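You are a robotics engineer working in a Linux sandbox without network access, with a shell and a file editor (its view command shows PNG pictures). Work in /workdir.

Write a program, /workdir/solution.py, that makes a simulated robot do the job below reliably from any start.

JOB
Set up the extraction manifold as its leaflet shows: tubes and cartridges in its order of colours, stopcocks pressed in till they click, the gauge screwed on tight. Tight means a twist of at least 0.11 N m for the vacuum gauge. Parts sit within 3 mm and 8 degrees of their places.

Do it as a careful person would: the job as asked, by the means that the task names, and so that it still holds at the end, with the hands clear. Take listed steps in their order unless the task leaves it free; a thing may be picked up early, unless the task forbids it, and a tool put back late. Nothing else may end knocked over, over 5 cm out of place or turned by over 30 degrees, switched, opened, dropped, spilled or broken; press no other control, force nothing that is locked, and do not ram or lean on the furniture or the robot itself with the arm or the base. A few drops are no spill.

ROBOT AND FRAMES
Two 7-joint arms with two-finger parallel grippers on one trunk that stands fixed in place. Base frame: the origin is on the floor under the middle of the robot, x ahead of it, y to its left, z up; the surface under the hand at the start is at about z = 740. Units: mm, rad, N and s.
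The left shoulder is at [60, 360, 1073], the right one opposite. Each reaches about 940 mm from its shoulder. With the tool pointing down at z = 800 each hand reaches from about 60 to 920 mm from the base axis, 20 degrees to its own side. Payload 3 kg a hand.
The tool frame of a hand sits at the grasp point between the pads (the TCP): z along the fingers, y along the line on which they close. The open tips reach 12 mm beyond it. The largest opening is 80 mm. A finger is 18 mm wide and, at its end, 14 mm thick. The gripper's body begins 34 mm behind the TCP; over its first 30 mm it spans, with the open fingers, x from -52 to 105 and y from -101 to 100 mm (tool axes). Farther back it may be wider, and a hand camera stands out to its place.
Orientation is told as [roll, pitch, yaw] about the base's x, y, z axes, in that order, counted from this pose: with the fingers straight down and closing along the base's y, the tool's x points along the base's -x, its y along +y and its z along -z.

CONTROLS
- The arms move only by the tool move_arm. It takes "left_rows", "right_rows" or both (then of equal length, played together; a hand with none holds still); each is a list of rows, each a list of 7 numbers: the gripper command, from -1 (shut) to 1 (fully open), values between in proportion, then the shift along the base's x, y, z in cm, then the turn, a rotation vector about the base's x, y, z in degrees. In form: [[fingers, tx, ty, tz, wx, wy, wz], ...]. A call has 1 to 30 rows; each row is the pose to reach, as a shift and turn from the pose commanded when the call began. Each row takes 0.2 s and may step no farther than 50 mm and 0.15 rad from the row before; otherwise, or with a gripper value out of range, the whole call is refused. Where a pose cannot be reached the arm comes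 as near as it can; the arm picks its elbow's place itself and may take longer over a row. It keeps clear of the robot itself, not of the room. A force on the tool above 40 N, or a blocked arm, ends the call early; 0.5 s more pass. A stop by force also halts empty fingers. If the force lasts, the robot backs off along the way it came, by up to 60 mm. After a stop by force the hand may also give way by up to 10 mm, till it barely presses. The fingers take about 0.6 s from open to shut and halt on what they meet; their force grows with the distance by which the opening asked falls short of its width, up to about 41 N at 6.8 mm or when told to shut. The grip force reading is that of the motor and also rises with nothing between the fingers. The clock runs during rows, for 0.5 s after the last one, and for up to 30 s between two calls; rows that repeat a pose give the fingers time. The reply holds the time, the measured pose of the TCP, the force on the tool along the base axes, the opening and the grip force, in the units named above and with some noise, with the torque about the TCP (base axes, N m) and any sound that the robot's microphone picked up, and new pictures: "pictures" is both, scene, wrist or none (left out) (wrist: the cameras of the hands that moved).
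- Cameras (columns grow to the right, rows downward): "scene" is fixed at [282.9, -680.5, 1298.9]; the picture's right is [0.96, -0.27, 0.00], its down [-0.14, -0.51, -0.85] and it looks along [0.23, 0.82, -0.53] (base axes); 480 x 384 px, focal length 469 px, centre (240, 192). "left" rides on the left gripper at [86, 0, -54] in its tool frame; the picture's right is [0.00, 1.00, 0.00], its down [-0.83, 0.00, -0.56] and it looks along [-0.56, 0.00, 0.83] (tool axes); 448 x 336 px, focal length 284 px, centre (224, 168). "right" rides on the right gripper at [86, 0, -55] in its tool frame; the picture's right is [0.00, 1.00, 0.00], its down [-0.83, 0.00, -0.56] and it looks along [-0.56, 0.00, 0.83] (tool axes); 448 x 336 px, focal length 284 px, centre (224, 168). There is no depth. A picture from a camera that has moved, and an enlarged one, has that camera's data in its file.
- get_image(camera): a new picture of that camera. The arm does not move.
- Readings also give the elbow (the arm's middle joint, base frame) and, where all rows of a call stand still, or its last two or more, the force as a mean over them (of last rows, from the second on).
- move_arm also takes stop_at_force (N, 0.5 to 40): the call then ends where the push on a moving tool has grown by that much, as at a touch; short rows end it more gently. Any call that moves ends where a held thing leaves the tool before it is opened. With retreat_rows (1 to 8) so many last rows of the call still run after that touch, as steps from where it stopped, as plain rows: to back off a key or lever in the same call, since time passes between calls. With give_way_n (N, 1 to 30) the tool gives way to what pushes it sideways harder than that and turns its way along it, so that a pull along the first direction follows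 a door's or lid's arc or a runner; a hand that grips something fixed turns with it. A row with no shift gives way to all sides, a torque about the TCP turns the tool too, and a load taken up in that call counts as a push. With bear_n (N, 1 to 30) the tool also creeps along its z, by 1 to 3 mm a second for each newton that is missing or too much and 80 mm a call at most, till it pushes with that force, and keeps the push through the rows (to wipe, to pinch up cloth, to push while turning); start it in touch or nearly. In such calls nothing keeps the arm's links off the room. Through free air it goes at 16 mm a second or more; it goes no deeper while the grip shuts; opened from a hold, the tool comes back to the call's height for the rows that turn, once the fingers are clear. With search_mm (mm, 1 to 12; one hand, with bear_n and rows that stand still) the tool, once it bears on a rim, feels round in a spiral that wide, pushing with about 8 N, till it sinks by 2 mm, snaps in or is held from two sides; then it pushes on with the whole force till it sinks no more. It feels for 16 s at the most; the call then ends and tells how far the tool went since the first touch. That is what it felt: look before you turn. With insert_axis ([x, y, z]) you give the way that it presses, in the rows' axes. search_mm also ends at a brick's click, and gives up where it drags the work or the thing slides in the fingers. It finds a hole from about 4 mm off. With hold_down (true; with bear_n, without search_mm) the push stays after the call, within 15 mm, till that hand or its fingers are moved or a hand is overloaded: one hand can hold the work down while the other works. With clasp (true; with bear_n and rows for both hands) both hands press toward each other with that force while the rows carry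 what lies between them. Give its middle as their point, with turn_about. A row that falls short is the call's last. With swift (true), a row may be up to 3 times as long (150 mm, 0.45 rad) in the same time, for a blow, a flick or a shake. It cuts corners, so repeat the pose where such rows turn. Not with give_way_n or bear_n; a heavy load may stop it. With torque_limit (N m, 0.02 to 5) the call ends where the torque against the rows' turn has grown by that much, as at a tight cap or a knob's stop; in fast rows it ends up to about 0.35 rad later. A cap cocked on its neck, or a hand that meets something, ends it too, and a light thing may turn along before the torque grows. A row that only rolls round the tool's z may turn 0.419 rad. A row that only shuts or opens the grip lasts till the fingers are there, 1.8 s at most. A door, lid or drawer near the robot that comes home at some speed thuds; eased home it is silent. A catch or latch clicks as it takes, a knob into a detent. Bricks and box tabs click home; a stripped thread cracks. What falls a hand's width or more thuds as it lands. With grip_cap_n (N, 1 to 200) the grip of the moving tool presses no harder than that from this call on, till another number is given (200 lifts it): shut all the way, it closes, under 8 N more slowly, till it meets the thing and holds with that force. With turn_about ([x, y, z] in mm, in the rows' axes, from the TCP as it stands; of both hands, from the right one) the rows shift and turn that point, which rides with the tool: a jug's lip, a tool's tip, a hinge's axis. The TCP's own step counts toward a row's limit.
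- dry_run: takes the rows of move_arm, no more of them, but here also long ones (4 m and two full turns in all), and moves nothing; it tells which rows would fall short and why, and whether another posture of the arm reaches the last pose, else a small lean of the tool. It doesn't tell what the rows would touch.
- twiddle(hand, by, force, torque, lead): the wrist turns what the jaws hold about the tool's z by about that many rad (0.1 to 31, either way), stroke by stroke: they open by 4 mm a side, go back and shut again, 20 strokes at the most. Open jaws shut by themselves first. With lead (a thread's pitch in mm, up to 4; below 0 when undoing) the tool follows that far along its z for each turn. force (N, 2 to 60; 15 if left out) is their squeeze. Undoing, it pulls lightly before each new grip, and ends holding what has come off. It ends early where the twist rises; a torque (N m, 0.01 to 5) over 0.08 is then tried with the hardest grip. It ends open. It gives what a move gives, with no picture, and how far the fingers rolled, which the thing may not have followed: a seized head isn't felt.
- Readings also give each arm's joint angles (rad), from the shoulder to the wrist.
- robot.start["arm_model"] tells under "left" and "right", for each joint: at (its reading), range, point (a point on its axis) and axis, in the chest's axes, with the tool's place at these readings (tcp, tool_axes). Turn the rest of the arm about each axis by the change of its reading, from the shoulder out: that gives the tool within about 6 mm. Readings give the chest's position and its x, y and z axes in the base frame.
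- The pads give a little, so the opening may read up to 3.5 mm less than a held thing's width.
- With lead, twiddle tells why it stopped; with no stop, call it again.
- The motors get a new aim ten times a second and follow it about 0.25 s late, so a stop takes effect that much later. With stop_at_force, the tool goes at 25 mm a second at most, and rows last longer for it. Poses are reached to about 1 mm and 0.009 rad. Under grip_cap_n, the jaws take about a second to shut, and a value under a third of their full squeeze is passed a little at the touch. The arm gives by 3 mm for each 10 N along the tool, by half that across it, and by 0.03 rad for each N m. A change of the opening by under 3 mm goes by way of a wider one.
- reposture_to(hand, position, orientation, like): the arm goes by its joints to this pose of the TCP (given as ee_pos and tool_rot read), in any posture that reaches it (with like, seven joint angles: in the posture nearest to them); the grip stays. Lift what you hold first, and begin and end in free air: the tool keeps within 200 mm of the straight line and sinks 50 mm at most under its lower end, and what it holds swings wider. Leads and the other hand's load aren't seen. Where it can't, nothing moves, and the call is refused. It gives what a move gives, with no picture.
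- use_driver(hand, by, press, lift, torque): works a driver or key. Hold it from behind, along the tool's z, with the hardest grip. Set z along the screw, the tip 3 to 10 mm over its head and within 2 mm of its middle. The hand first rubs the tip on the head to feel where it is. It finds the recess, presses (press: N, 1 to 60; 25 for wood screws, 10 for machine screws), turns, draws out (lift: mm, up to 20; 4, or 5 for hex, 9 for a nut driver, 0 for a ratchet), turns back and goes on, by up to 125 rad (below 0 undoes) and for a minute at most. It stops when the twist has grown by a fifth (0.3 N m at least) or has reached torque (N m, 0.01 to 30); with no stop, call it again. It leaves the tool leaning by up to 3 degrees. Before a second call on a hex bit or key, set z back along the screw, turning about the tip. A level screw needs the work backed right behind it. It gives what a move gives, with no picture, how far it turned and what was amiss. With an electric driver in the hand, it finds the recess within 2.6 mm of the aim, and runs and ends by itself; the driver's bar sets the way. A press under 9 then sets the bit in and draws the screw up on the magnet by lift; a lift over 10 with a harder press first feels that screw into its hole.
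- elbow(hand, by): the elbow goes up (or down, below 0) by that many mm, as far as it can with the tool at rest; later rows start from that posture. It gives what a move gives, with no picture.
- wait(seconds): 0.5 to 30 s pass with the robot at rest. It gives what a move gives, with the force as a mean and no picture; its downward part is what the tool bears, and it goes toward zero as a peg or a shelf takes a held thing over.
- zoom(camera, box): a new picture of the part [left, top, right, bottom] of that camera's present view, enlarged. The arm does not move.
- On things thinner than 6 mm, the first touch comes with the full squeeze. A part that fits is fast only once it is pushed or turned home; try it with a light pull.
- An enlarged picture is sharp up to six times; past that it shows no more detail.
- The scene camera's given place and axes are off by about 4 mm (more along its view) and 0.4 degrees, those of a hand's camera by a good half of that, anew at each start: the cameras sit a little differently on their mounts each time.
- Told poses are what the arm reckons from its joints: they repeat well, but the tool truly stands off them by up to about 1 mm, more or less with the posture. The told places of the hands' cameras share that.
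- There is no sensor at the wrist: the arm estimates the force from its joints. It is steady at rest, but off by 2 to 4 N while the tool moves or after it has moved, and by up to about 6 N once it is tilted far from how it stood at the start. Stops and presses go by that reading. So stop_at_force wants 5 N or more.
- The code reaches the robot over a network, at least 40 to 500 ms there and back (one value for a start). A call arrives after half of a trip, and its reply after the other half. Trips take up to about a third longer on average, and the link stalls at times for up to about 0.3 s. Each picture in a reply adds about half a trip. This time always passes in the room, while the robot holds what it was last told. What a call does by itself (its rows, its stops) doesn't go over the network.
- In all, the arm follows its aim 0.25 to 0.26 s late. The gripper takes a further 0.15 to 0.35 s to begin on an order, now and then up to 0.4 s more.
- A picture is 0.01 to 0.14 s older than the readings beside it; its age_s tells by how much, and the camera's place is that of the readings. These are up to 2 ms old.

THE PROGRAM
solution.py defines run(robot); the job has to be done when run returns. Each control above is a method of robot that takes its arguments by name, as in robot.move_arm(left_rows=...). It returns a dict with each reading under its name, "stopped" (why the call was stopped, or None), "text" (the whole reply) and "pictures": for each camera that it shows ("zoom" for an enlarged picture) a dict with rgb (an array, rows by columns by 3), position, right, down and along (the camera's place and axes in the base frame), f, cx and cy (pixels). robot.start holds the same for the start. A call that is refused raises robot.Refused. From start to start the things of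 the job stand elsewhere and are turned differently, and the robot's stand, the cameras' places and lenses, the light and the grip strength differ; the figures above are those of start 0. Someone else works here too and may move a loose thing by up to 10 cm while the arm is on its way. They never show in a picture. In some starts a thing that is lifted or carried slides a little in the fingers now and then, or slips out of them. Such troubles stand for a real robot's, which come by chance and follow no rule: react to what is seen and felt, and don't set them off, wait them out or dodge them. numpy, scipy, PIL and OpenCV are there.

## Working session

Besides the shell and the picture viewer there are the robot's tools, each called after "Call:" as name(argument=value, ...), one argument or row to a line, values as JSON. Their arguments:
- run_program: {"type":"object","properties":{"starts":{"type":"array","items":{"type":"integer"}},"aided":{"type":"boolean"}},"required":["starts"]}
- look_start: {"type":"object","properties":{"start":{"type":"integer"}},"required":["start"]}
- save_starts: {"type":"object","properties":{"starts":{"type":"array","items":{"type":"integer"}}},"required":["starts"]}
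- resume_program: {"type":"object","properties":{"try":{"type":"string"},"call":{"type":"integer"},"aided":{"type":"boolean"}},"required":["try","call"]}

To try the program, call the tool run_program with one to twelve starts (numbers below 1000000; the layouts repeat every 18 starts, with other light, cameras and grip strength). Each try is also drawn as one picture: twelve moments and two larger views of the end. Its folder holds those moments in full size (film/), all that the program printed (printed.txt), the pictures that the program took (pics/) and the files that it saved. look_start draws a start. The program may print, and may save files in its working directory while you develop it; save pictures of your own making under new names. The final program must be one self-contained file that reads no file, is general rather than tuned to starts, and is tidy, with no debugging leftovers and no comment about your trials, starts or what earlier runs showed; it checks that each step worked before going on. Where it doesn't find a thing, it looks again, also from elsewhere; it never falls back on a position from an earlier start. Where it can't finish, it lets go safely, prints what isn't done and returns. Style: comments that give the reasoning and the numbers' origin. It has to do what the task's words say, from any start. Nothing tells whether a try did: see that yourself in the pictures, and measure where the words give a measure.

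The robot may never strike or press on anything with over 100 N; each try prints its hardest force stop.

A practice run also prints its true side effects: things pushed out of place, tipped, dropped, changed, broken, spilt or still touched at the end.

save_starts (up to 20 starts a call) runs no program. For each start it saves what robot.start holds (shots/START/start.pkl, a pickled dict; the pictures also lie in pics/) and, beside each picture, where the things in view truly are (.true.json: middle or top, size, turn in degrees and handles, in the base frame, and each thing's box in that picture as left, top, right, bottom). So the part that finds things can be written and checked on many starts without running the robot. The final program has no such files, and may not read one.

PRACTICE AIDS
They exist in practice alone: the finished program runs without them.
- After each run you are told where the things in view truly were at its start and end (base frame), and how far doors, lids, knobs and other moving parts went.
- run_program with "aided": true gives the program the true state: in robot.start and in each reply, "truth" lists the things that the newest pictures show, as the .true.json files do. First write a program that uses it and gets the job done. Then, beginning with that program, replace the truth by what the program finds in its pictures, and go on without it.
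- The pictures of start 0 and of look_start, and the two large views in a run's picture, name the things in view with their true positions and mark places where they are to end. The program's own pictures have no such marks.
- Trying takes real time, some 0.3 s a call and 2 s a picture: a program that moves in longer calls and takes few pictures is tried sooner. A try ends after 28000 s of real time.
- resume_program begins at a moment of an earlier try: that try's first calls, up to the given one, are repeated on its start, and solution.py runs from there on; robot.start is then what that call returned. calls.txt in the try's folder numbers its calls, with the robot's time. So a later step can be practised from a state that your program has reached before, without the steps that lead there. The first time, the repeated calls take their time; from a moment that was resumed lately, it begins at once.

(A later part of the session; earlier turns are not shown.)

```bash
cd /workdir && cat src/h_hands.py
```

```text
# --------------------------------------------------------------------------------------------------
# Single acts: picking a thing up, putting it into its place, laying it elsewhere
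# --------------------------------------------------------------------------------------------------

# Where a thing is tried until it goes in, in mm ahead and aside of its aim as the camera sees it. The
# narrowest sockets take a tip that is 1.5 mm off, so tries that lie 2.1 mm apart leave nothing out.
PROBES = [0 * X, 0 * X] + [2.1 * about(Z, turn) @ X for turn in (0, 180, 60, 240, 120, 300)] + [
    3.7 * about(Z, turn) @ X for turn in (0, 180, 30, 210, 150, 330, 90, 270)]


class Seat:
    """The poses in which a thing may be put, and the stopcock that they are on, if any. `entry` tells how
    far over them the thing can first meet a rim, and `end` to where it is lowered: under them, if it is to bear."""

    def __init__(self, poses_, entry, end=-3.0, force=8.0, socket=None, leeway=None):
        self.poses, self.entry, self.end, self.force = np.reshape(poses_, (-1, 4, 4)), entry, end, force
        self.socket = socket
        self.sunk = entry > 100         # in the tank, which the relief takes for solid
        # It is in when it has gone half way or, where it is not to bear, as far as it was meant to.
        self.leeway = leeway or (12 if self.sunk else end + 1.5 if end > 0 else entry / 2)


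class Plan:
    def __init__(self, cost=np.inf, arm=None, grasp=None, place=None):
        self.cost, self.arm, self.grasp, self.place = cost, arm, grasp, place


def way_out(thing, grip):
    """How the opened hand leaves a thing before it rises, in the tool frame.

    A cartridge's flange is wider than the opened pads, so they first back off it sideways.
    """
    axis = grip[:3, 2]
    return -26 * unit(Z - axis * axis[2]) * (thing.kind == 'cartridge')


class Hands:
    def __init__(self, bench, mover, eyes):
        self.bench, self.mover, self.eyes = bench, mover, eyes
        self.seed = 0                   # of the random grasps; a new one after each trouble

    def grasps(self, thing, seat, room):
        """The ways to take a thing as it lies or stands now: for putting it on the seat, if there is one."""
        if not thing.slender or thing.upright and thing.kind in HOLDS:
            return roomy(room, top_grasps(thing))
        grasps = lying_grasps(thing, seat is not None, room, self.seed)
        if seat and thing.kind == 'stopcock' and not self.bench.level(thing.points(2)):
            grasps.costs = grasps.costs + 4         # on the rim its height is too uncertain for so short a hold
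        return grasps

    def plan(self, thing, seat=None, arm=None, room=None):
        """The best arm, grasp and pose on the seat. If an arm is given, it is over the thing already."""
        room, best = room or self.bench.room([thing]), Plan()
        grasps = self.grasps(thing, seat, room)
        ranks = grasps.ranks()
        if seat:            # each then takes long to weigh, so the dearer ones are thinned out to some 80
            ranks = ranks[np.diff(np.floor(15 * np.log(1 + np.arange(len(ranks) + 1)))) > 0]
        for start, hand in itertools.product(range(0, len(ranks), 90), [arm] if arm else self.mover.arms):
            lot = grasps[ranks[start:start + 90]]
            if lot.costs[0] > best.cost - (1 if start else 0):
                break
            costs = lot.costs + strain(hand, lot.tools, room)
            if arm:
                costs += [arm.off(pose(arm.tool[:3, 3], tool[:3, :3])) / 30 for tool in lot.tools]
            for k in np.argsort(costs)[:40]:
                if costs[k] > best.cost - 0.2 or costs[k] == np.inf:
                    break
                extra, place = self.best_place(hand, thing, lot[k:k + 1], seat, room) if seat else (0, None)
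                if costs[k] + extra < best.cost:
                    best = Plan(costs[k] + extra, hand, lot[k:k + 1], place)
        return best

    def best_place(self, arm, thing, grasp, seat, room):
        """The cost of the easiest of the seat's poses for a thing so held, and that pose."""
        grip, tips = grasp.grips[0], finger_skin(grasp.shut[0] + 6)
        tools, out = seat.poses @ inverse(grip), way_out(thing, grip)
        free = room.relief(4).rise(tools, np.r_[HAND, HAND + out]) < 0
        if not seat.sunk:
            free &= room.relief(1.5).rise(tools, np.r_[tips, tips + out / 2, tips + out]) < 0
        if not free.any():
            return np.inf, None
        costs = strain(arm, tools[free], room)
        if out.any():
            costs = np.maximum(costs, strain(arm, tools[free] @ pose(out), room))
        if not seat.sunk:
            costs += 2 * (room.relief(5).rise(tools[free], np.r_[tips, tips + out]) > 0)
        return costs.min(), seat.poses[free][costs.argmin()]

    def take(self, thing, seat=None):
        """Shuts a hand on a thing. Returns the arm and the pose that the thing is to have on the seat."""
        plan = self.plan(thing, seat)
        if not plan.arm:
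            raise Trouble(f'no hand has room to take the {thing.name}')
        arm = plan.arm
        self.mover.travel(arm, shifted(plan.grasp.tools[0], (60 if thing.slender else 90) * Z), plan.grasp.widths[0])
        # Someone may have moved it while the hand was on its way.
        self.eyes.inspect(thing, arm)
        plan = self.plan(thing, seat, arm)
        if not plan.arm:
            raise Trouble(f'the {arm.name} hand has no room to take the {thing.name}')
        tool, width = plan.grasp.tools[0], plan.grasp.shut[0]
        self.mover.travel(arm, shifted(tool, 40 * Z), plan.grasp.widths[0])
        arm.move(shifted(tool, 24 * Z), step=9) or arm.move(tool, step=4, stop_at_force=9)
        if arm.tool[2, 3] > tool[2, 3] + 2.5:           # a touch nearer than that is only the ground
            arm.move(shifted(arm.tool, 45 * Z), step=15)
            self.eyes.doubt(thing)
            raise Trouble(f'the fingers met something on their way down to the {thing.name}')
        # Tubes are of thin glass. A part that is held by its two ends must not sink into a pad with its tip.
        endwise = thing.slender and abs(thing.T[:3, 2] @ tool[:3, 1]) > 0.9
        squeeze = 15 if endwise else 20 if thing.kind == 'tube' else 200
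        arm.move(arm.tool if arm.reply['stopped'] else tool, opening=0, hold=3, grip_cap_n=squeeze)
        if arm.gap < width - 5:         # the pads give by up to 3.5 mm
            arm.move(arm.tool, shifted(arm.tool, 45 * Z), step=15, opening=width + 4)
            self.eyes.doubt(thing)
            raise Trouble(f'the fingers missed the {thing.name}')
        if arm.gap < width + 3:         # the pads have squared and centred it
            arm.grip = shifted(plan.grasp.grips[0], carry(inverse(arm.tool), tool[:3, 3]) * (1, 0, 1))
        else:
            arm.grip = inverse(arm.tool) @ thing.T
        return arm, plan.place

    def pick(self, thing, seat=None):
        """Takes a thing and lifts it."""
        arm, place = self.take(thing, seat)
        arm.load, thing.source, thing.propped = thing, arm.tool @ arm.grip, False
        if thing.kind == 'stopcock' and thing.from_hole:
            # Should it have snapped in, it would take the lid along; a twist of 5 degrees frees it.
            arm.move(nudged(arm.tool, np.r_[0.5 * Z, 11 * Z], thing.middle), hold=1)
        if arm.move(shifted(arm.tool, 45 * Z), step=12):
            raise Trouble(f'the {thing.name} did not come up')
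        return arm, place

    def lower(self, arm, place, force, step):
        """Lowers the held thing toward a pose until it bears with that force."""
        return arm.move(place @ inverse(arm.grip), step=step, stop_at_force=force)

    def insert(self, arm, place, seat):
        """Brings the held thing to its pose on the seat, feeling about for the way in where it meets a rim."""
        thing, height = arm.load, seat.entry + 3
        if not self.eyes.measure_grip(arm):
            raise Trouble(f'the {thing.name} does not sit square in the fingers')
        self.mover.travel(arm, shifted(place, (seat.entry + 12) * Z) @ inverse(arm.grip))
        facing = axes(Z, (arm.tool @ arm.mount)[:3, 2])
        for aside in PROBES:
            self.eyes.measure_grip(arm, seat.socket)        # it may slide on the way, or from being pressed on a rim
            if seat.socket:
                place = pose(carry(seat.socket.T, 25 * Z), place[:3, :3])
            aim = shifted(place, facing @ aside)
            arm.move(shifted(aim, height * Z) @ inverse(arm.grip), step=8, hold=1)
            self.lower(arm, shifted(aim, seat.end * Z), seat.force, 3.5 if seat.sunk else 1.5)
            short = (thing.T - place)[2, 3]
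            if short < seat.leeway:
                return
            height = max(short, min(seat.entry, short + 5)) + 4
            arm.move(shifted(arm.tool, (height - short) * Z))
        raise Trouble(f'the {thing.name} does not go in')

    def let_go(self, arm, rise=60, out=(0, 0, 0)):
        """Opens by 3 mm a side or a little more, and leaves the thing where it is."""
        arm.load = None
        arm.move(arm.tool, opening=max(arm.gap, 15) + 7, hold=2)
        away = arm.tool @ pose(out)
        arm.move(away, shifted(away, 20 * Z), step=10)
        arm.move(shifted(away, rise * Z))

    def put(self, arm, place, seat, rise=60):
        """Inserts the held thing, lets go of it, and looks whether it has stayed."""
        thing = arm.load
        self.insert(arm, place, seat)
        self.let_go(arm, rise, way_out(thing, arm.grip))
        self.check(thing, place, arm)

    def check(self, thing, place, arm=None):
        """Looks whether a thing is at its place. One that stands in a narrow socket can only be turned in it."""
        thing.T, thing.source, thing.placed = place, None, True
        for looker in (arm, None):
            self.eyes.inspect(thing, looker)
            off = 0 if thing.kind in ('stopcock', 'cartridge') else np.linalg.norm((thing.T - place)[:3, 3])
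            if off < 3.5 and (thing.kind != 'stopcock' or angle(thing.T[:3, 0], place[:3, 0]) < 6):
                return
        thing.placed = False
        raise Trouble(f'the {thing.name} is off its place')

    def set_down(self, arm, place):
        thing = arm.load
        self.mover.travel(arm, shifted(place, 16 * Z) @ inverse(arm.grip))
        self.lower(arm, place, 8, 3)
        self.let_go(arm)
        if not thing.slender:           # it has dropped flat on its foot
            thing.T = pose((*thing.T[:2, 3], self.bench.ground(thing.middle)), about(Z, heading(thing.T[:3, 0])))

    def press(self, top):
        """Presses down on a point with the ends of the fingers, at 12 N."""
        arm, tool = self.mover.handiest(spun(pose(top + 16 * Z, DOWN), 30), self.bench.room())
        self.mover.travel(arm, shifted(tool, 10 * Z), 4)
        arm.move(shifted(tool, -14 * Z), step=2, stop_at_force=12)
        arm.move(shifted(tool, 30 * Z), step=15)

    def clear_spot(self, arm, seat):
        """Where to lay the held part, and turned how, for a hand to take it from there to the seat with ease."""
        bench, part, hands = self.bench, arm.load, self.mover.arms
        room = bench.room([part], finished=True)
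        grasps = self.grasps(part, seat, Room([], []))
        grasp = grasps[[grasps.costs.argmin()]]
        now, later = inverse(arm.grip), inverse(grasp.grips[0])
        if part.slender:            # if it is held aslant, it will fall flat
            later = pose(part.core, part.T[:3, :3].T @ bench.resting(part, part.T)[:3, :3]) @ pose(-part.core) @ later
        onward = np.minimum([self.best_place(hand, part, grasp, seat, bench.room([part]))[0] for hand in hands], 20)
        # The tray, and the table for 180 mm on either side of it; the nearest places first.
        grid = np.stack(np.meshgrid(np.arange(-160, 81, 20), np.arange(-540, 521, 20), [0]), -1).reshape(-1, 3)
        places = carry(bench.tray.T, grid)
        places[:, 2] = bench.ground(places)
        places = places[np.argsort(np.linalg.norm(places - part.middle, axis=1))]
        held = np.r_[part.skin, carry(now, finger_skin(arm.gap + 8))]
        lowest = carry(part.T, held)[:, 2].min()
        for space, most in ((60, 3), (35, 8)):          # from all other things, and the strain that will do
            free = places[Relief([solid.grown(space) for solid in room.solids], 0).under(places) == 0]
            for lot in np.split(free, range(60, len(free), 60)):
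                steps = [np.r_[(place - part.middle)[:2], place[2] + 1 - lowest, 0, 0, yaw]
                         for place in lot for yaw in range(0, 360, 30)]
                drops = np.reshape([nudged(part.T, step, part.middle) for step in steps], (-1, 4, 4))
                drops = drops[room.relief(15, 0).rise(drops, held) < 0]
                # The ground must be level under it, and for as far as it may roll.
                drops = drops[bench.level(riding(drops, part.skin[::9])[..., None, :]
                                          + space / 4 * np.array([X, Y, -X, -Y]), (1, 2))]
                for tool in (now, later):
                    drops = drops[room.relief(15, 2).rise(drops @ tool, HAND) < 0]
                taking = [strain(hand, drops @ later, room) + cost for hand, cost in zip(hands, onward - onward.min())]
                costs = strain(arm, drops @ now, room) + np.min(taking, 0)
                if (costs < most).any():
                    return drops[(costs + np.linalg.norm(drops[:, :3, 3] - part.middle, axis=1) / 150).argmin()]
        raise Trouble(f'there is no clear spot for the {part.name}')

    def shift(self, part, seat=None):
        """Lays a part down elsewhere, and finds how it lies there. A port stands in for a seat not yet known."""
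        goal = {'gauge': (0, -143, 76), 'lid': (0, 0, TANK_TOP)}.get(part.kind, (0, PLACES[0], 170))
        arm, _ = self.pick(part)
        self.set_down(arm, self.clear_spot(arm, seat or Seat(spun(self.bench.home @ pose(goal), 30), 0)))
        point = part.middle
        if part.slender:            # it has rolled or swung as the pads let go
            arm = self.mover.vantage(point, 220)
            if not self.eyes.locate(part, arm.look(around(point, 60)), point):
                part.lose()
                raise Trouble(f'the {part.name} did not stay where it was laid')

    def drag(self, place):
        """Slides the tank lengthwise over the tray, with its lid and all that is on that.

        The pads sit between its wall and its valve, so they take it along even if they slip.
        """
        bench, tank = self.bench, self.bench.tank
        arm, tool = self.mover.handiest(np.array([tank.T @ PIPE_HOLD]), bench.room(bench.aboard()))
        self.mover.travel(arm, shifted(tool, 40 * Z), 30)
        if arm.move(tool, step=4, stop_at_force=9):
            raise Trouble('the fingers met something on their way down to the tank')
        arm.move(tool, opening=0, hold=3, grip_cap_n=200)
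        arm.move(place @ PIPE_HOLD, step=10, hold=1)
        bench.stand_tank(shifted(place, (arm.tool - place @ PIPE_HOLD)[:3, 3] * (1, 1, 0)))
        self.let_go(arm)
        self.eyes.inspect(tank)
        if apart(tank.T, place) > 10:
            raise Trouble('the tank did not follow the hand')

    def put_back(self, arm):
        """Returns the held thing to where it was taken; one that stood in a hole must find that again."""
        thing = arm.load
        if thing.from_hole and self.eyes.measure_grip(arm):
            self.insert(arm, thing.source, Seat(thing.source, *((30, 1) if thing.kind == 'tube' else (7.8, 3))))
            self.let_go(arm)
        else:
            self.set_down(arm, shifted(thing.source, Z))

    def recover(self):
        """After a trouble the hands come up, and are emptied."""
        self.seed += 1
        for arm in self.mover.arms:
            if arm not in self.mover.parked:
                if not arm.load and arm.opening == 0:
                    arm.move(arm.tool, opening=arm.gap + 7, hold=2)
                arm.move(shifted(arm.tool, 40 * Z), step=15)
                if arm.load:
                    self.put_back(arm)
```

```bash
cd /workdir && cat src/i_job.py
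```

```text
# --------------------------------------------------------------------------------------------------
# The job, in the leaflet's order
# --------------------------------------------------------------------------------------------------

TRIES = 8               # of each step
# Costs of plans. A plain grasp with room to spare costs 2; one with only 1.5 mm beside the fingers, 5 more.
EASY, SHIFTING = 6.0, 4.0


class Job:
    def __init__(self, robot):
        self.robot, self.bench = robot, Bench()
        self.mover = Mover(robot, self.bench)
        self.eyes = Eyes(self.bench, self.mover)
        self.hands = Hands(self.bench, self.mover, self.eyes)
        self.tight = False

    def attempt(self, step, *arguments):
        for again in range(TRIES):
            try:
                if again:
                    self.hands.recover()
                return step(*arguments)
            except Exception as trouble:            # a refused call or a failed fit is a trouble like any other
                print(f'Trouble: {trouble}.')
        raise Trouble(f'it went wrong {TRIES} times over')

    def do(self):
        """Goes through the leaflet's steps, and once more through those that the last look finds undone."""
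        bench = self.bench
        self.eyes.survey()
        self.attempt(self.sink_carrier)
        for colour, y in zip(bench.order, PLACES):
            self.attempt(self.stand_tube, next(tube for tube in bench.tubes if tube.colour == colour), y)
        self.attempt(self.close_lid)
        # The inner ports come first, while the hand can still get at them past the outer ones.
        inner_first = sorted(zip(bench.order, PLACES), key=lambda pair: abs(pair[1]))
        for _ in range(2):
            for colour, y in inner_first:
                if not self.stopcock_at(y):
                    self.attempt(self.press_stopcock, y)
            for colour, y in inner_first:
                cartridge = next(part for part in bench.cartridges if part.colour == colour)
                if not cartridge.placed:
                    self.attempt(self.plug_cartridge, cartridge, y)
            self.attempt(self.click_again)
            if not bench.gauge.placed:
                self.attempt(self.set_gauge)
                self.attempt(self.tighten_gauge)
            self.review()
            if not self.undone():
                break

    def sink_carrier(self):
        """It is held by its 14 mm post, and stands 11 mm up in the tank."""
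        carrier, tank = self.bench.carrier, self.bench.tank
        self.eyes.find(carrier)
        self.eyes.inspect(tank)
        seat = Seat(spun(tank.T @ pose(11 * Z), 180), TANK_TOP - 11)
        arm, place = self.hands.pick(carrier, seat)
        self.hands.put(arm, place, seat, 110)

    def stand_tube(self, tube, y):
        """Only when they close across the tank do the fingers pass its rim. They let go 3 mm short."""
        carrier, hands = self.bench.carrier, self.hands
        self.eyes.find(tube)
        if not tube.upright:
            self.clear_round_tank()
            self.rack_tube(tube, BLOCK_PLACES)
        y *= np.sign(carrier.T[:3, 1] @ self.bench.tank.T[:3, 1])
        seat = Seat(spun(carrier.T @ pose((0, y, 3.6)), 180), TANK_TOP - 14.6, 3)
        if np.linalg.norm((tube.T - seat.poses[0])[:3, 3]) < 3.5:          # it has fallen into its own hole
            return hands.check(tube, seat.poses[0])
        if hands.plan(tube, seat).cost > EASY:
            self.rack_tube(tube, BLOCK_PLACES[:1])
        hands.put(*hands.pick(tube, seat), seat)

    def rack_tube(self, tube, holes):
        """Stands a tube in the empty block: one that has fallen, or one that the other hand must take over."""
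        tray = self.bench.tray.T
        seat = Seat([spun(tray @ pose(hole), 15) for hole in holes], 30, force=10)
        self.hands.put(*self.fetch([tube], seat), seat)
        tube.T, tube.placed = pose(tube.T[:3, 3], tray[:3, :3]), False

    def shift_cost(self, part, room=None):
        return self.hands.plan(part, room=room).cost

    def hemmed_in(self):
        """The parts that are hard to get at beside the built-up manifold. The hand is at ease 150 mm from it."""
        bench = self.bench
        parts = [part for part in bench.scattered() if part not in bench.aboard()]
        away = bench.aboard() if apart(bench.tank.T, bench.home) > 10 else []
        later = bench.room([*away, *parts, *[bench.lid] * (not bench.lid.placed)], finished=True)
        return [part for part in parts if from_tank(bench.home, part.middle) < 150 and self.shift_cost(part, later) > EASY]

    def clear_round_tank(self):
        """Shifts those parts, with the tank drawn away from them if need be, and brings the tank home again."""
        bench = self.bench
        self.eyes.look_for(bench.parts)
        for _ in bench.scattered():
            parts = self.hemmed_in()
            if not parts:
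                break
            self.free(min(parts, key=self.shift_cost), True)
        if apart(bench.tank.T, bench.home) > 10:
            self.move_tank(bench.home)

    def make_room(self, part):
        """Slides the tank away from a part. The tray lets it go 220 mm to the left, the racks 70 mm to the right."""
        bench, costs = self.bench, []
        room = bench.room(bench.aboard())
        bare = bench.room([*bench.aboard(), *bench.scattered()])
        places = np.array([bench.tank.T] + [bench.home @ pose(y * Y) for y in (220, 170, 120, -70)])
        for place in places:
            beside = Room(bare.solids + [solid.at(place) for solid in MANIFOLD_BULK], bare.floors)
            tools = np.linspace(bench.tank.T, place, 8) @ PIPE_HOLD
            efforts = [self.shift_cost(other) for other in self.in_way(place)]
            efforts.append(min(strain(arm, tools[-1:], room)[0] for arm in self.mover.arms) / 5)
            costs.append(self.shift_cost(part, beside) + sum(efforts))
            if (room.relief(4).rise(tools, HAND) > 0).any():
                costs[-1] = np.inf
        best = np.argmax(costs <= min(costs) + 1)           # the longer moves free other parts as well
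        if best:
            self.move_tank(places[best])

    def in_way(self, place):
        """The loose parts that are in the tank's way to this place."""
        bench, way = self.bench, (place - self.bench.tank.T)[:3, 3]
        return [part for part in bench.parts if part.T is not None and part not in bench.aboard()
                and swept(bench.tank.solids(), way, carry(part.T, part.skin))]

    def move_tank(self, place):
        """Moves the tank with all that is in it, after clearing its way."""
        bench = self.bench
        bench.berth = place
        for part in sorted(self.in_way(place), key=self.shift_cost):
            self.hands.shift(part)
        self.hands.drag(place)

    def free(self, part, movable=False, seat=None):
        """Shifts a part to a clear spot, and before it what keeps the hand from it: other parts, or the tank."""
        bench = self.bench
        for _ in range(4):
            cost = self.shift_cost(part)
            if cost < EASY:
                break
            near = {other: self.shift_cost(other) for other in bench.scattered()
                    if other is not part and np.linalg.norm(other.middle - part.middle) < 130}
            near = {other: effort + np.linalg.norm(other.middle - part.middle) / 50
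                    for other, effort in near.items() if effort < 2 * EASY}
            if near and self.shift_cost(part, bench.room([part, *near])) + 2 < cost:
                left = {other: min(self.shift_cost(part, bench.room([part, other])), 30) for other in near}
                self.hands.shift(min(near, key=lambda other: near[other] + left[other]))
            elif movable and self.shift_cost(part, bench.room([part, *near, *bench.aboard()])) + 2 < cost:
                self.make_room(part)
                movable = False
            else:
                break
        self.hands.shift(part, seat)

    def fetch(self, parts, seat):
        """Picks up the handiest of these lying parts so that it can be stood on the seat."""
        hands = self.hands
        costs = [hands.plan(part, seat).cost for part in parts]
        part = parts[int(np.argmin(costs))]
        if min(costs) > EASY + 2:
            shifts = [self.shift_cost(part) for part in parts]
            if min(costs) == np.inf or min(costs) > min(shifts) + SHIFTING:
                part = parts[int(np.argmin(shifts))]
                self.free(part, seat=seat)
        return hands.pick(part, seat)

    def close_lid(self):
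        lid, tank = self.bench.lid, self.bench.tank
        self.eyes.find(lid)
        # With one edge caught on the rim, its middle stays half of the plug's depth too high.
        seat = Seat(spun(tank.T @ pose((TANK_TOP - PLUG) * Z), 180), PLUG, force=10, leeway=PLUG / 2 - 0.8)
        arm, place = self.hands.pick(lid, seat)
        self.hands.insert(arm, place, seat)
        self.hands.let_go(arm)
        self.hands.check(lid, place)

    def port(self, y):
        """Where a stopcock sits at this y of the tank, with its handle to the front as the leaflet shows."""
        lid, front = self.bench.lid.T, self.bench.tank.T[:3, 0]
        return lid @ pose(R=about(Z, 0 if lid[:3, 0] @ front > 0 else 180)) @ pose((0, y, LID_TOP), about(Z, 180))

    def stopcock_at(self, y):
        return next((part for part in self.bench.stopcocks
                     if part.placed and np.linalg.norm((part.T - self.port(y))[:3, 3]) < 10), None)

    def unclicked(self):
        """How many of the stopcocks in the lid have, by ear, not clicked in or come loose again."""
        return sum(part.placed for part in self.bench.stopcocks) - sum(arm.clicks for arm in self.mover.arms)

    def press_stopcock(self, y):
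        """Stands a stopcock loosely in an outer port, takes it anew from above, and presses it home.

        Once it has clicked it no longer turns, and the way it lay decides where its handle points in
        the first grasp. Let go 4 mm short, it drops into the port without a click.
        """
        bench, hands = self.bench, self.hands
        self.clear_round_tank()
        loose = [part for part in bench.stopcocks if part.T is not None and not part.placed]
        if not loose:
            raise Trouble('no loose stopcock is to be seen')
        stopcock = next((part for part in loose if part.upright), None)
        if not stopcock:
            outer = [self.port(end) for end in ((y,) if abs(y) == PLACES[0] else (PLACES[0], PLACES[-1]))]
            seat = Seat([spun(port, 15) for port in outer], 8.8, 4, 13)
            arm, place = self.fetch(loose, seat)
            stopcock = arm.load
            hands.insert(arm, place, seat)
            hands.let_go(arm)
            stopcock.T = shifted(place, Z)
        seat = Seat(self.port(y), 8.8, force=13)
        arm, place = hands.pick(stopcock, seat)
        clicks = arm.clicks
        hands.insert(arm, place, seat)
        if arm.clicks == clicks:
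            hands.lower(arm, shifted(stopcock.T, -6 * Z), 20, 1.5)
        hands.let_go(arm)
        hands.check(stopcock, place, arm)
        if self.unclicked() > 0:
            hands.press(carry(stopcock.T, 25 * Z))

    def plug_cartridge(self, cartridge, y):
        """Its tip goes 10 mm into the stopcock, till its shoulder bears."""
        self.eyes.find(cartridge)
        self.clear_round_tank()
        stopcock = self.stopcock_at(y)
        seat = Seat(spun(stopcock.T @ pose(25 * Z), 15), 9.8, force=14, socket=stopcock)
        self.hands.put(*self.fetch([cartridge], seat), seat)

    def click_again(self):
        """A push from the side can pop a stopcock out of its catch; one on its cartridge clicks it back in."""
        for cartridge in self.bench.cartridges:
            if self.unclicked() > 0:
                self.hands.press(carry(cartridge.T, 66 * Z))

    def set_gauge(self):
        """Its neck drops 6 mm over the valve's stud before the thread takes."""
        gauge = self.bench.gauge
        self.eyes.find(gauge)
        self.clear_round_tank()
        seat = Seat(spun(self.bench.tank.T @ pose((0, -143, 76)), 15), 6)
        arm, place = self.fetch([gauge], seat)
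        self.hands.put(arm, place, seat)

    def tighten_gauge(self):
        """Turns it 40 degrees at a time, which is all that the hand can swing beside the tank.

        The thread is 4 turns long. The pads slip at 0.3 N m, so 0.2 leaves a margin on either side.
        """
        gauge, room = self.bench.gauge, self.bench.room([self.bench.gauge])
        # The two ends of a stroke, with the camera away from the tank.
        ends = poses(carry(gauge.T, 34 * Z), self.bench.tank.T[:3, :3] @ turned('Z', (110, 70)) @ DOWN)
        arm = min(self.mover.arms, key=lambda hand: strain(hand, ends, room).sum())
        self.mover.travel(arm, shifted(ends[0], 50 * Z), 50)
        if arm.move(ends[0], step=5, stop_at_force=10, grip_cap_n=200):
            raise Trouble('the fingers met something on their way down to the gauge')
        stops = 0
        for stroke in range(60):
            arm.move(shifted(ends[0], -min(stroke / 9, 4) * Z), opening=48)
            arm.note(self.robot.twiddle(hand=arm.name, by=0.7, force=15, torque=0.2, lead=1))
            stops = stops + 1 if 'rose to the torque' in (arm.reply['stopped'] or '') else 0
            if stops == 2:          # a second stroke confirms that it was the gauge that resisted
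                break
        arm.move(shifted(arm.tool, 60 * Z), step=15, opening=50)
        self.tight = stops == 2
        if not self.tight:
            raise Trouble('the gauge does not come tight')

    def review(self):
        """Looks at the manifold from the front, for parts that later work has knocked off or raised."""
        bench = self.bench
        arm = self.mover.vantage(carry(bench.tank.T, 180 * Z), 280, unit((0.85, 0, -0.5)))
        for part in (*bench.stopcocks, *bench.cartridges):
            try:
                self.eyes.inspect(part, arm)
            except Trouble as trouble:
                print(f'Trouble: {trouble}.')
        for part in bench.cartridges:
            if part.placed and part.T[2, 3] > self.port(0)[2, 3] + 25 + 2.5:
                self.hands.press(carry(part.T, 66 * Z))

    def undone(self):
        return ([part.name for part in self.bench.parts if not part.placed]
                + ['clicking every stopcock in'] * (self.unclicked() > 0) + ['tightening the gauge'] * (not self.tight))

    def withdraw(self):
        for arm in self.mover.arms:
            try:
                if arm.load:
                    self.hands.set_down(arm, shifted(arm.load.source, Z))
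                self.mover.park(arm)
            except (Trouble, self.robot.Refused) as trouble:
                print(f'Trouble: {trouble}.')


def run(robot):
    job = Job(robot)
    try:
        job.do()
    except Exception as trouble:
        print(f'Stopping: {trouble}.')
    job.withdraw()
    print(f'Not done: {", ".join(job.undone())}.' if job.undone() else 'The manifold is set up.')
```

```bash
cd /workdir && cat src/g_eyes.py
```

```text
# --------------------------------------------------------------------------------------------------
# Finding things and measuring them
# --------------------------------------------------------------------------------------------------

# How far a guess may be off, along and about x, y and z: on known level ground, and on any other.
LEVEL, UNEVEN = (5, 5, 0.3, 0.1, 0.1, 3), (5, 5, 3, 1.5, 1.5, 3)
SEEN = 0.25             # a thing that is there has steps under 0.3 to 0.9 of its edges, bare ground under 0.1
# The yaws at which a larger thing is looked for, and a score between those of true and of false finds.
SEARCHES = {'lid': (range(0, 180, 5), 0.55), 'carrier': (range(0, 180, 5), 0.45), 'gauge': ((0,), 0.75)}
# Places to look down on, in the tray's frame. The first two see nearly all of the bench; the others
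# see what the tank and the racks hide from those, and the edges.
LOOKOUTS = [(-60, -300, 0), (60, 40, 0), (110, -230, 0), (-170, -90, 0), (-130, 200, 0), (-60, -500, 0), (0, -150, 0)]
SIDES = unit([(0.1, 0.3, -1), (0.1, -0.3, -1)])         # two ways of looking, 33 degrees apart


def around(points, reach):
    """The corners of level squares round the points."""
    corners = reach * np.array(list(itertools.product((-1, 1), (-1, 1), (0,))))
    return (np.reshape(points, (-1, 1, 3)) + corners).reshape(-1, 3)


class Eyes:
    def __init__(self, bench, mover):
        self.bench, self.mover = bench, mover

    def survey(self):
        """Finds the tray, the tank, the leaflet with its colours, and as many of the parts as can be seen."""
        bench = self.bench
        for ahead in (520, 640, 420):
            if self.overview(ahead):
                break
        else:
            raise Trouble('the tray with the tank is not to be seen')
        bench.home = bench.berth = bench.tank.T
        self.read_leaflet()
        self.sort_tubes()
        self.look_for(bench.parts)

    def overview(self, ahead):
        """Both cameras look straight down from half a metre over the table, side by side."""
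        bench, arms, pictures = self.bench, self.mover.arms, []
        for arm in arms:
            self.mover.go(arm, pose((ahead, 40 + 240 * arm.side, 1260), axes(-Z, Y)) @ inverse(MOUNT), 80)
            pictures.append(arm.picture())
            arm.calibrate([arm.lens, pictures[-1]])
        views = [arm.view(picture) for arm, picture in zip(arms, pictures)]
        guesses = [pose((ahead + 80, 80, TABLE + TRAY_DEPTH), about(Z, yaw)) for yaw in range(-30, 31, 3)]
        score, guess = search(TRAY, guesses, views, (250, 300, 0), 7)[0]
        if score < 0.3:
            return False
        bench.tray.T = fit(TRAY, guess, views, 10, LEVEL)[0]
        for thing in (bench.lid, bench.carrier, bench.gauge):
            self.spot(thing, views, carry(bench.tray.T, (-40, 0, 0)), (300, 450, 0))
        # The cartridge block and the lid are white, which tells each camera's colour cast.
        whites = carry(bench.tray.T, [(-35 + x, -261 + y, 30) for x in (-12, 0, 12) for y in (-42, 0, 42)])
        if bench.lid.T is not None:
            whites = np.r_[whites, carry(bench.lid.T, [(x, y, LID_TOP) for x in (-30, 30) for y in (-80, -50, 50, 80)])]
        for arm, view in zip(arms, views):
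            if view.shows(whites).any():
                arm.white = np.median(sample(view.rgb, view.pixels(whites[view.shows(whites)])), 0)
        bench.tank.T = bench.tray.T
        return self.measure(bench.tank, [arm.view(picture) for arm, picture in zip(arms, pictures)], True)

    def read_leaflet(self):
        bench = self.bench
        for aside in (0, -90, 90):
            # It leans behind the tray, and is looked at nearly square on.
            arm = self.mover.vantage(carry(bench.tray.T, (215, aside, 105)), 460, unit((0.75, 0, -0.65)))
            view = arm.look()
            guesses = [bench.tray.T @ pose((190, 0, -TRAY_DEPTH), about(Z, yaw)) for yaw in range(-20, 21, 2)]
            score, guess = search(LEAFLET, guesses, [view], (110, 300, 0), 5)[0]
            if score < 0.3:
                continue
            bench.leaflet.T = fit(LEAFLET, guess, [view], 8, LEVEL)[0]
            drawn, paper = [carry(bench.leaflet.T, tube) for tube in DRAWN_TUBES], carry(bench.leaflet.T, BARE_PAPER)
            view = arm.look(around([*drawn[0], *drawn[-1], *paper], 30))
            bench.order = colour_order([view.at(tube) - np.median(view.at(paper), 0) for tube in drawn])
            if bench.order:
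                return
        raise Trouble("the leaflet's colours cannot be read")

    def sort_tubes(self):
        """Tells the tubes in their rack apart by their labels, seen from above and in front."""
        bench = self.bench
        feet = carry(bench.tray.T, RACK_PLACES)
        for back in (120, 220, 170):
            view = self.mover.vantage(feet.mean(0) - back * X, 400).look()
            labels = [foot + 8 * unit((view.eye - foot) * (1, 1, 0)) + np.arange(60, 92, 4)[:, None] * Z for foot in feet]
            order = colour_order([view.at(label) for label in labels])
            if order:
                for tube in bench.tubes:
                    tube.T = pose(feet[order.index(tube.colour)], bench.tray.T[:3, :3])
                return
        raise Trouble('the four tubes are not in their rack')

    def look_for(self, things):
        """Looks round until the place of each is known: first where one was last, then everywhere."""
        for thing in things:
            if thing.T is None and thing.from_hole:         # it may have slipped back in
                thing.T, thing.source = thing.source, None
                if not self.present(thing):
                    thing.T = None
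        lost = [thing for thing in things if thing.T is None and thing.last is not None]
        lookouts = carry(self.bench.tray.T, LOOKOUTS)
        for thing in lost:
            self.track(thing, [thing.last])
        for point in (*(thing.last for thing in lost), *lookouts):
            if any(thing.T is None for thing in things):
                for glimpse in self.scan(point, 400):
                    if any(thing.T is None for thing in things) and self.vacant(glimpse):
                        self.scan(glimpse, 280)
        for thing in lost:
            self.track(thing, lookouts[:3])
            if thing.T is not None and thing.kind in ('lid', 'carrier'):
                self.examine(thing, thing.middle)

    def find(self, *things):
        self.look_for(things)
        for thing in things:
            if thing.T is None:
                raise Trouble(f'the {thing.name} is nowhere to be seen')

    def vacant(self, point, margin=6, but=None):
        """Whether no known part accounts for what is seen at this point."""
        return all(solid.distance(point) > margin
                   for part in self.bench.parts if part is not but for solid in part.solids())

    def scan(self, place, distance):
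        """Looks down on a place for every part that is not known. Returns where some show only in part."""
        bench, glimpses = self.bench, []
        arm = self.mover.vantage(np.r_[place[:2], bench.ground(place)], distance)
        view = arm.look()
        for thing in (bench.lid, bench.carrier, bench.gauge):
            if thing.T is None and not thing.placed:
                self.spot(thing, [view], view.point(view.centre, TABLE + TRAY_DEPTH), (250, 250, 0))
        # Stopcocks come last: by then the ends of the cartridges, which are beige too, are accounted for.
        for alike in (*([part] for part in bench.cartridges + bench.tubes), bench.stopcocks):
            missing = [part for part in alike if part.T is None and not part.placed]
            reach = 55 if alike[0].colour else 30
            for point in self.suspects(missing[0], view) if missing else ():
                if not view.shows(around(point, reach / 2)).all():
                    glimpses.append(point)
                elif missing and self.vacant(point) and self.locate(missing[0], arm.look(around(point, reach)), point):
                    missing.pop(0)
        return glimpses

    def spot(self, thing, views, middle, span):
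        """Searches wide pictures for one of the larger things."""
        yaws, least = SEARCHES[thing.kind]
        guesses = [pose(middle, self.bench.tray.T[:3, :3] @ about(Z, yaw)) for yaw in yaws]
        score, guess = search(thing.shape, guesses, views, span, 5)[0]
        if score > least:
            guess[2, 3] = self.bench.ground(guess[:3, 3])
            thing.T = guess
            if not self.measure(thing, views):
                thing.T = None

    def suspects(self, part, view):
        """The places in a wide picture that have the part's colour and, roughly, its outline."""
        bench = self.bench
        for floor in (TABLE + 4, bench.ground(bench.lid.middle)) if bench.lid.placed else (TABLE + 4,):
            points = spots(view, part.colour or part.kind, floor + 8, bench.room([part]).solids)
            within = np.abs(carry(inverse(bench.tray.T), points) - (-30, -50, 0)) < (330, 560, np.inf)
            for point in points[within.all(1) & (np.abs(bench.ground(points) - floor) < 8)][:12]:
                if search(part.shape, bench.lying_poses(part, point), [view], (16, 16, 0), 2.7)[0][0] > 0.2:
                    yield point

    def track(self, part, places):
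        """Looks for a lost slender part round these places. It need not have come to lie flat, so
        spots of its colour are looked at from two sides, which tells how high they are."""
        bench, kind = self.bench, part.colour or part.kind
        for place in places:
            if part.T is not None or not part.slender:
                return
            place = np.r_[place[:2], bench.ground(place)]
            first, second = (self.mover.vantage(place, 360, way).look() for way in SIDES)
            amount, points = colour_map(second, kind, place[2]), []
            for spot in spots(first, kind, place[2])[:20]:
                sight = first.point(first.pixels(spot), np.arange(TABLE + 5, TABLE + 200, 2)[:, None])
                amounts = sample(amount, second.pixels(sight))
                point = np.median(sight[amounts >= 0.9 * amounts.max()], 0)
                if amounts.max() > 0.8 and all(solid.distance(point) > 6 for solid in bench.coloured()):
                    points.append(point)
            for point in points[:4]:
                if self.examine(part, point):
                    return

    def examine(self, thing, point):
        """Fits a thing near this point from two sides, however it leans. Returns whether it is there."""
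        bench, fits = self.bench, []
        reach = {'stopcock': 25, 'cartridge': 45, 'tube': 55}.get(thing.kind, 110)
        outer = around([point - reach / 2 * Z, point + reach / 2 * Z], reach)
        views = [self.mover.vantage(point, 180 + reach, way).look(outer) for way in SIDES]
        guesses = [pose(point - R @ thing.core, R) for R in thing.attitudes()]
        span = (10, 10, 0) if thing.kind == 'stopcock' else (12, 12, 15)
        guesses = [T for _, T in search(thing.shape, guesses, views, span, 2.5)[:8]]
        if thing.slender:           # its middle looks the same from both ends
            guesses += [T @ pose(2 * thing.core, about(X, 180)) for T in guesses[:3]]
        screens = bench.room([thing, bench.tank]).solids
        for T in guesses:
            for near in (8, 4):
                T, share = fit(thing.shape, T, views, near, (5, 5, 5, 8, 8, 25), T[:3, :3], screens, thing.core)
            fits.append((T, share))
        T, share = max(fits, key=lambda hit: hit[1])
        found = share > SEEN + 0.1 and self.vacant(carry(T, thing.core), 3, thing)
        if found:
            flat = bench.resting(thing, T) if thing.slender else T
            thing.T, thing.propped = T, angle(T[:3, 2], flat[:3, 2]) > 8 or T[2, 3] > flat[2, 3] + 4
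        return found

    def settle(self, part, guess, view):
        """The best fit of a lying part from a rough guess, and its share. On the tray's rim it may lie tipped."""
        bench, screens, fits = self.bench, self.bench.room([part]).solids, []
        # It goes along the line of sight to the height at which it would rest there.
        found = carry(guess, part.core)
        middle = view.point(view.pixels(found), carry(bench.resting(part, guess), part.core)[2])
        guess = bench.resting(part, shifted(guess, middle - found))
        level, basis = bench.level(around(carry(guess, part.skin), 4)), axes(Z, guess[:3, 2])
        spread = (4, 4, 0.5, 5, 1, 6) if level else (4, 4, 1.5, 20, 5, 6)
        for tip in (0,) if level else (0, -8, 8, -16, 16):
            T = nudged(guess, np.r_[0, 0, 0, tip * basis[:, 1]], middle)
            for reach in (6, 3):
                T, share = fit(part.shape, T, [view], reach, spread, basis, screens, part.core)
            # A fit that reaches into another thing by more than the 1.5 mm that the two may be off is less likely.
            depth = -min(solid.distance(carry(T, part.skin)).min() for solid in screens)
            fits.append((T, share - abs(tip) / 1000 - np.clip(depth - 1.5, 0, 3) / 30))
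        return max(fits, key=lambda hit: hit[1])

    def locate(self, part, view, point):
        """Fits a lying part near this point, whichever way it lies. Returns whether it is there.

        Its middle looks the same from both ends, so the best find is set against itself turned round.
        """
        guess = search(part.shape, self.bench.lying_poses(part, point), [view], (18, 18, 0), 2)[0][1]
        first = self.settle(part, guess, view)
        second = self.settle(part, first[0] @ pose(2 * part.core, about(X, 180)), view)
        T, share = max(first, second, key=lambda hit: hit[1])
        found = share > SEEN + 0.05 and self.vacant(carry(T, part.core), 3, part)
        if found:
            part.T = T
        return found

    def measure(self, thing, views, afar=False):
        """Fits a thing anew, within some 8 mm of where it was. Returns whether it is there.

        The tank shows too faintly to be told from other things except as a whole; so only from afar is it
        looked for farther off, and it is never given up for lost.
        """
        bench = self.bench
        if thing.slender and not (thing.upright or thing.propped):
            return self.locate(thing, views[0], thing.middle)
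        span, most = (100, 15) if afar and thing is bench.tank else (8, 6)
        turns = {'stopcock': range(-30, 31, 6), 'tank': range(-most, most + 1, 3), 'lid': range(-6, 7, 3),
                 'carrier': range(-6, 7, 3)}.get(thing.kind, (0,))
        shape, clear = thing.shape, [thing]
        if thing is bench.tank and bench.lid.placed:
            shape, clear = CLOSED_TANK, [thing, bench.lid]
        elif thing.placed and thing.kind in ('carrier', 'tube'):            # those show through the glass
            clear.append(bench.tank)
        guesses = [thing.T @ pose(R=about(Z, turn)) for turn in turns]
        guess = search(shape, guesses, views, (span, span, 0), 2 + span // 50)[0][1]
        # Its height is known, unless it reaches onto the tray's rim or has yet to be shown to sit right down.
        level = thing.kind != 'cartridge' and thing.upright and (
            thing.placed or thing is bench.tank or bench.level(thing.points(3)))
        T, share = fit(shape, guess, views, 4, LEVEL if level else UNEVEN, screens=bench.room(clear).solids)
        if share > SEEN and thing is bench.tank:
            bench.stand_tank(T)
        elif share > SEEN:
            thing.T = T
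        return share > SEEN

    def present(self, thing, arm=None):
        """Measures a thing from where this arm is, and failing that, from two other places."""
        points = thing.points(12 if thing.upright else 22)
        if arm and self.measure(thing, [arm.look(points)]):
            return True
        ways = (0, 0, -1), (0.4, 0, -0.9)
        if thing.slender and thing.upright:         # only from the side does it show that it stands
            ways = (0.8, 0, -0.6), (0, 0, -1) if thing.kind == 'tube' else (0.6, 0.35, -0.7)
        elif thing is self.bench.tank and self.bench.lid.placed:        # from above, the lid would hide the valve
            ways = (0.3, 0.5, -0.8), (0.6, 0.3, -0.75)
        lookers = (self.mover.vantage(thing.middle, 200 if thing.slender else 320, unit(way)) for way in ways)
        return any(self.measure(thing, [looker.look(points)], True) for looker in lookers)

    def inspect(self, thing, arm=None):
        if not self.present(thing, arm):
            if thing is not self.bench.tank:
                thing.lose()
            raise Trouble(f'the {thing.name} is not where it should be')

    def doubt(self, thing):
        """After the fingers have not found a thing as it was seen. The long edges of a lid or carrier
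        that has been pushed lengthwise still fit where they were, so the larger things are looked for anew."""
        if thing.kind in SEARCHES:
            thing.lose()
        else:
            self.inspect(thing)

    def measure_grip(self, arm, socket=None):
        """Fits the held thing in the hand, where it lies square between the pads but may have slid.

        The stopcock that it is to go into is fitted in the same picture, so that the errors of arm
        and camera drop out of the way from one to the other. Returns whether the held thing was made out.
        """
        thing, fits = arm.load, []
        view = arm.look(np.concatenate([part.points(6) for part in (thing, socket) if part]))
        basis = axes(thing.T[:3, 2], np.cross(arm.tool[:3, 1], thing.T[:3, 2]))
        for reach, slide, swing in ((2, 1.5, 3), (7, 4, 8)):
            spread = (slide, 0.4, slide, 0.7, swing, 15 if thing.kind == 'stopcock' else 0.7)
            fits.append(fit(thing.shape, thing.T, [view], reach, spread, basis, (), carry(inverse(arm.grip), 3.35 * Z), 4))
        # The far-reaching fit may be drawn to edges behind the thing, so it counts only if it is clearly better.
        # For the lid it never does: the tank's rim under it has edges just like its own.
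        T, share = fits[fits[1][1] > max(fits[0][1] + 0.09, SEEN) and thing.kind != 'lid']
        if share > SEEN:
            thing.T, arm.grip = T, inverse(arm.tool) @ T
        if socket:          # the picture tells least about how far away it is
            T, found = fit(socket.shape, socket.T, [view], 3, (0.8, 2, 1, 0.1, 0.1, 3), axes(Z, view.camera[:3, 2]),
                           self.bench.room([socket, self.bench.lid]).solids, rounds=4)
            socket.T = T if found > SEEN else socket.T
        return share > SEEN
```

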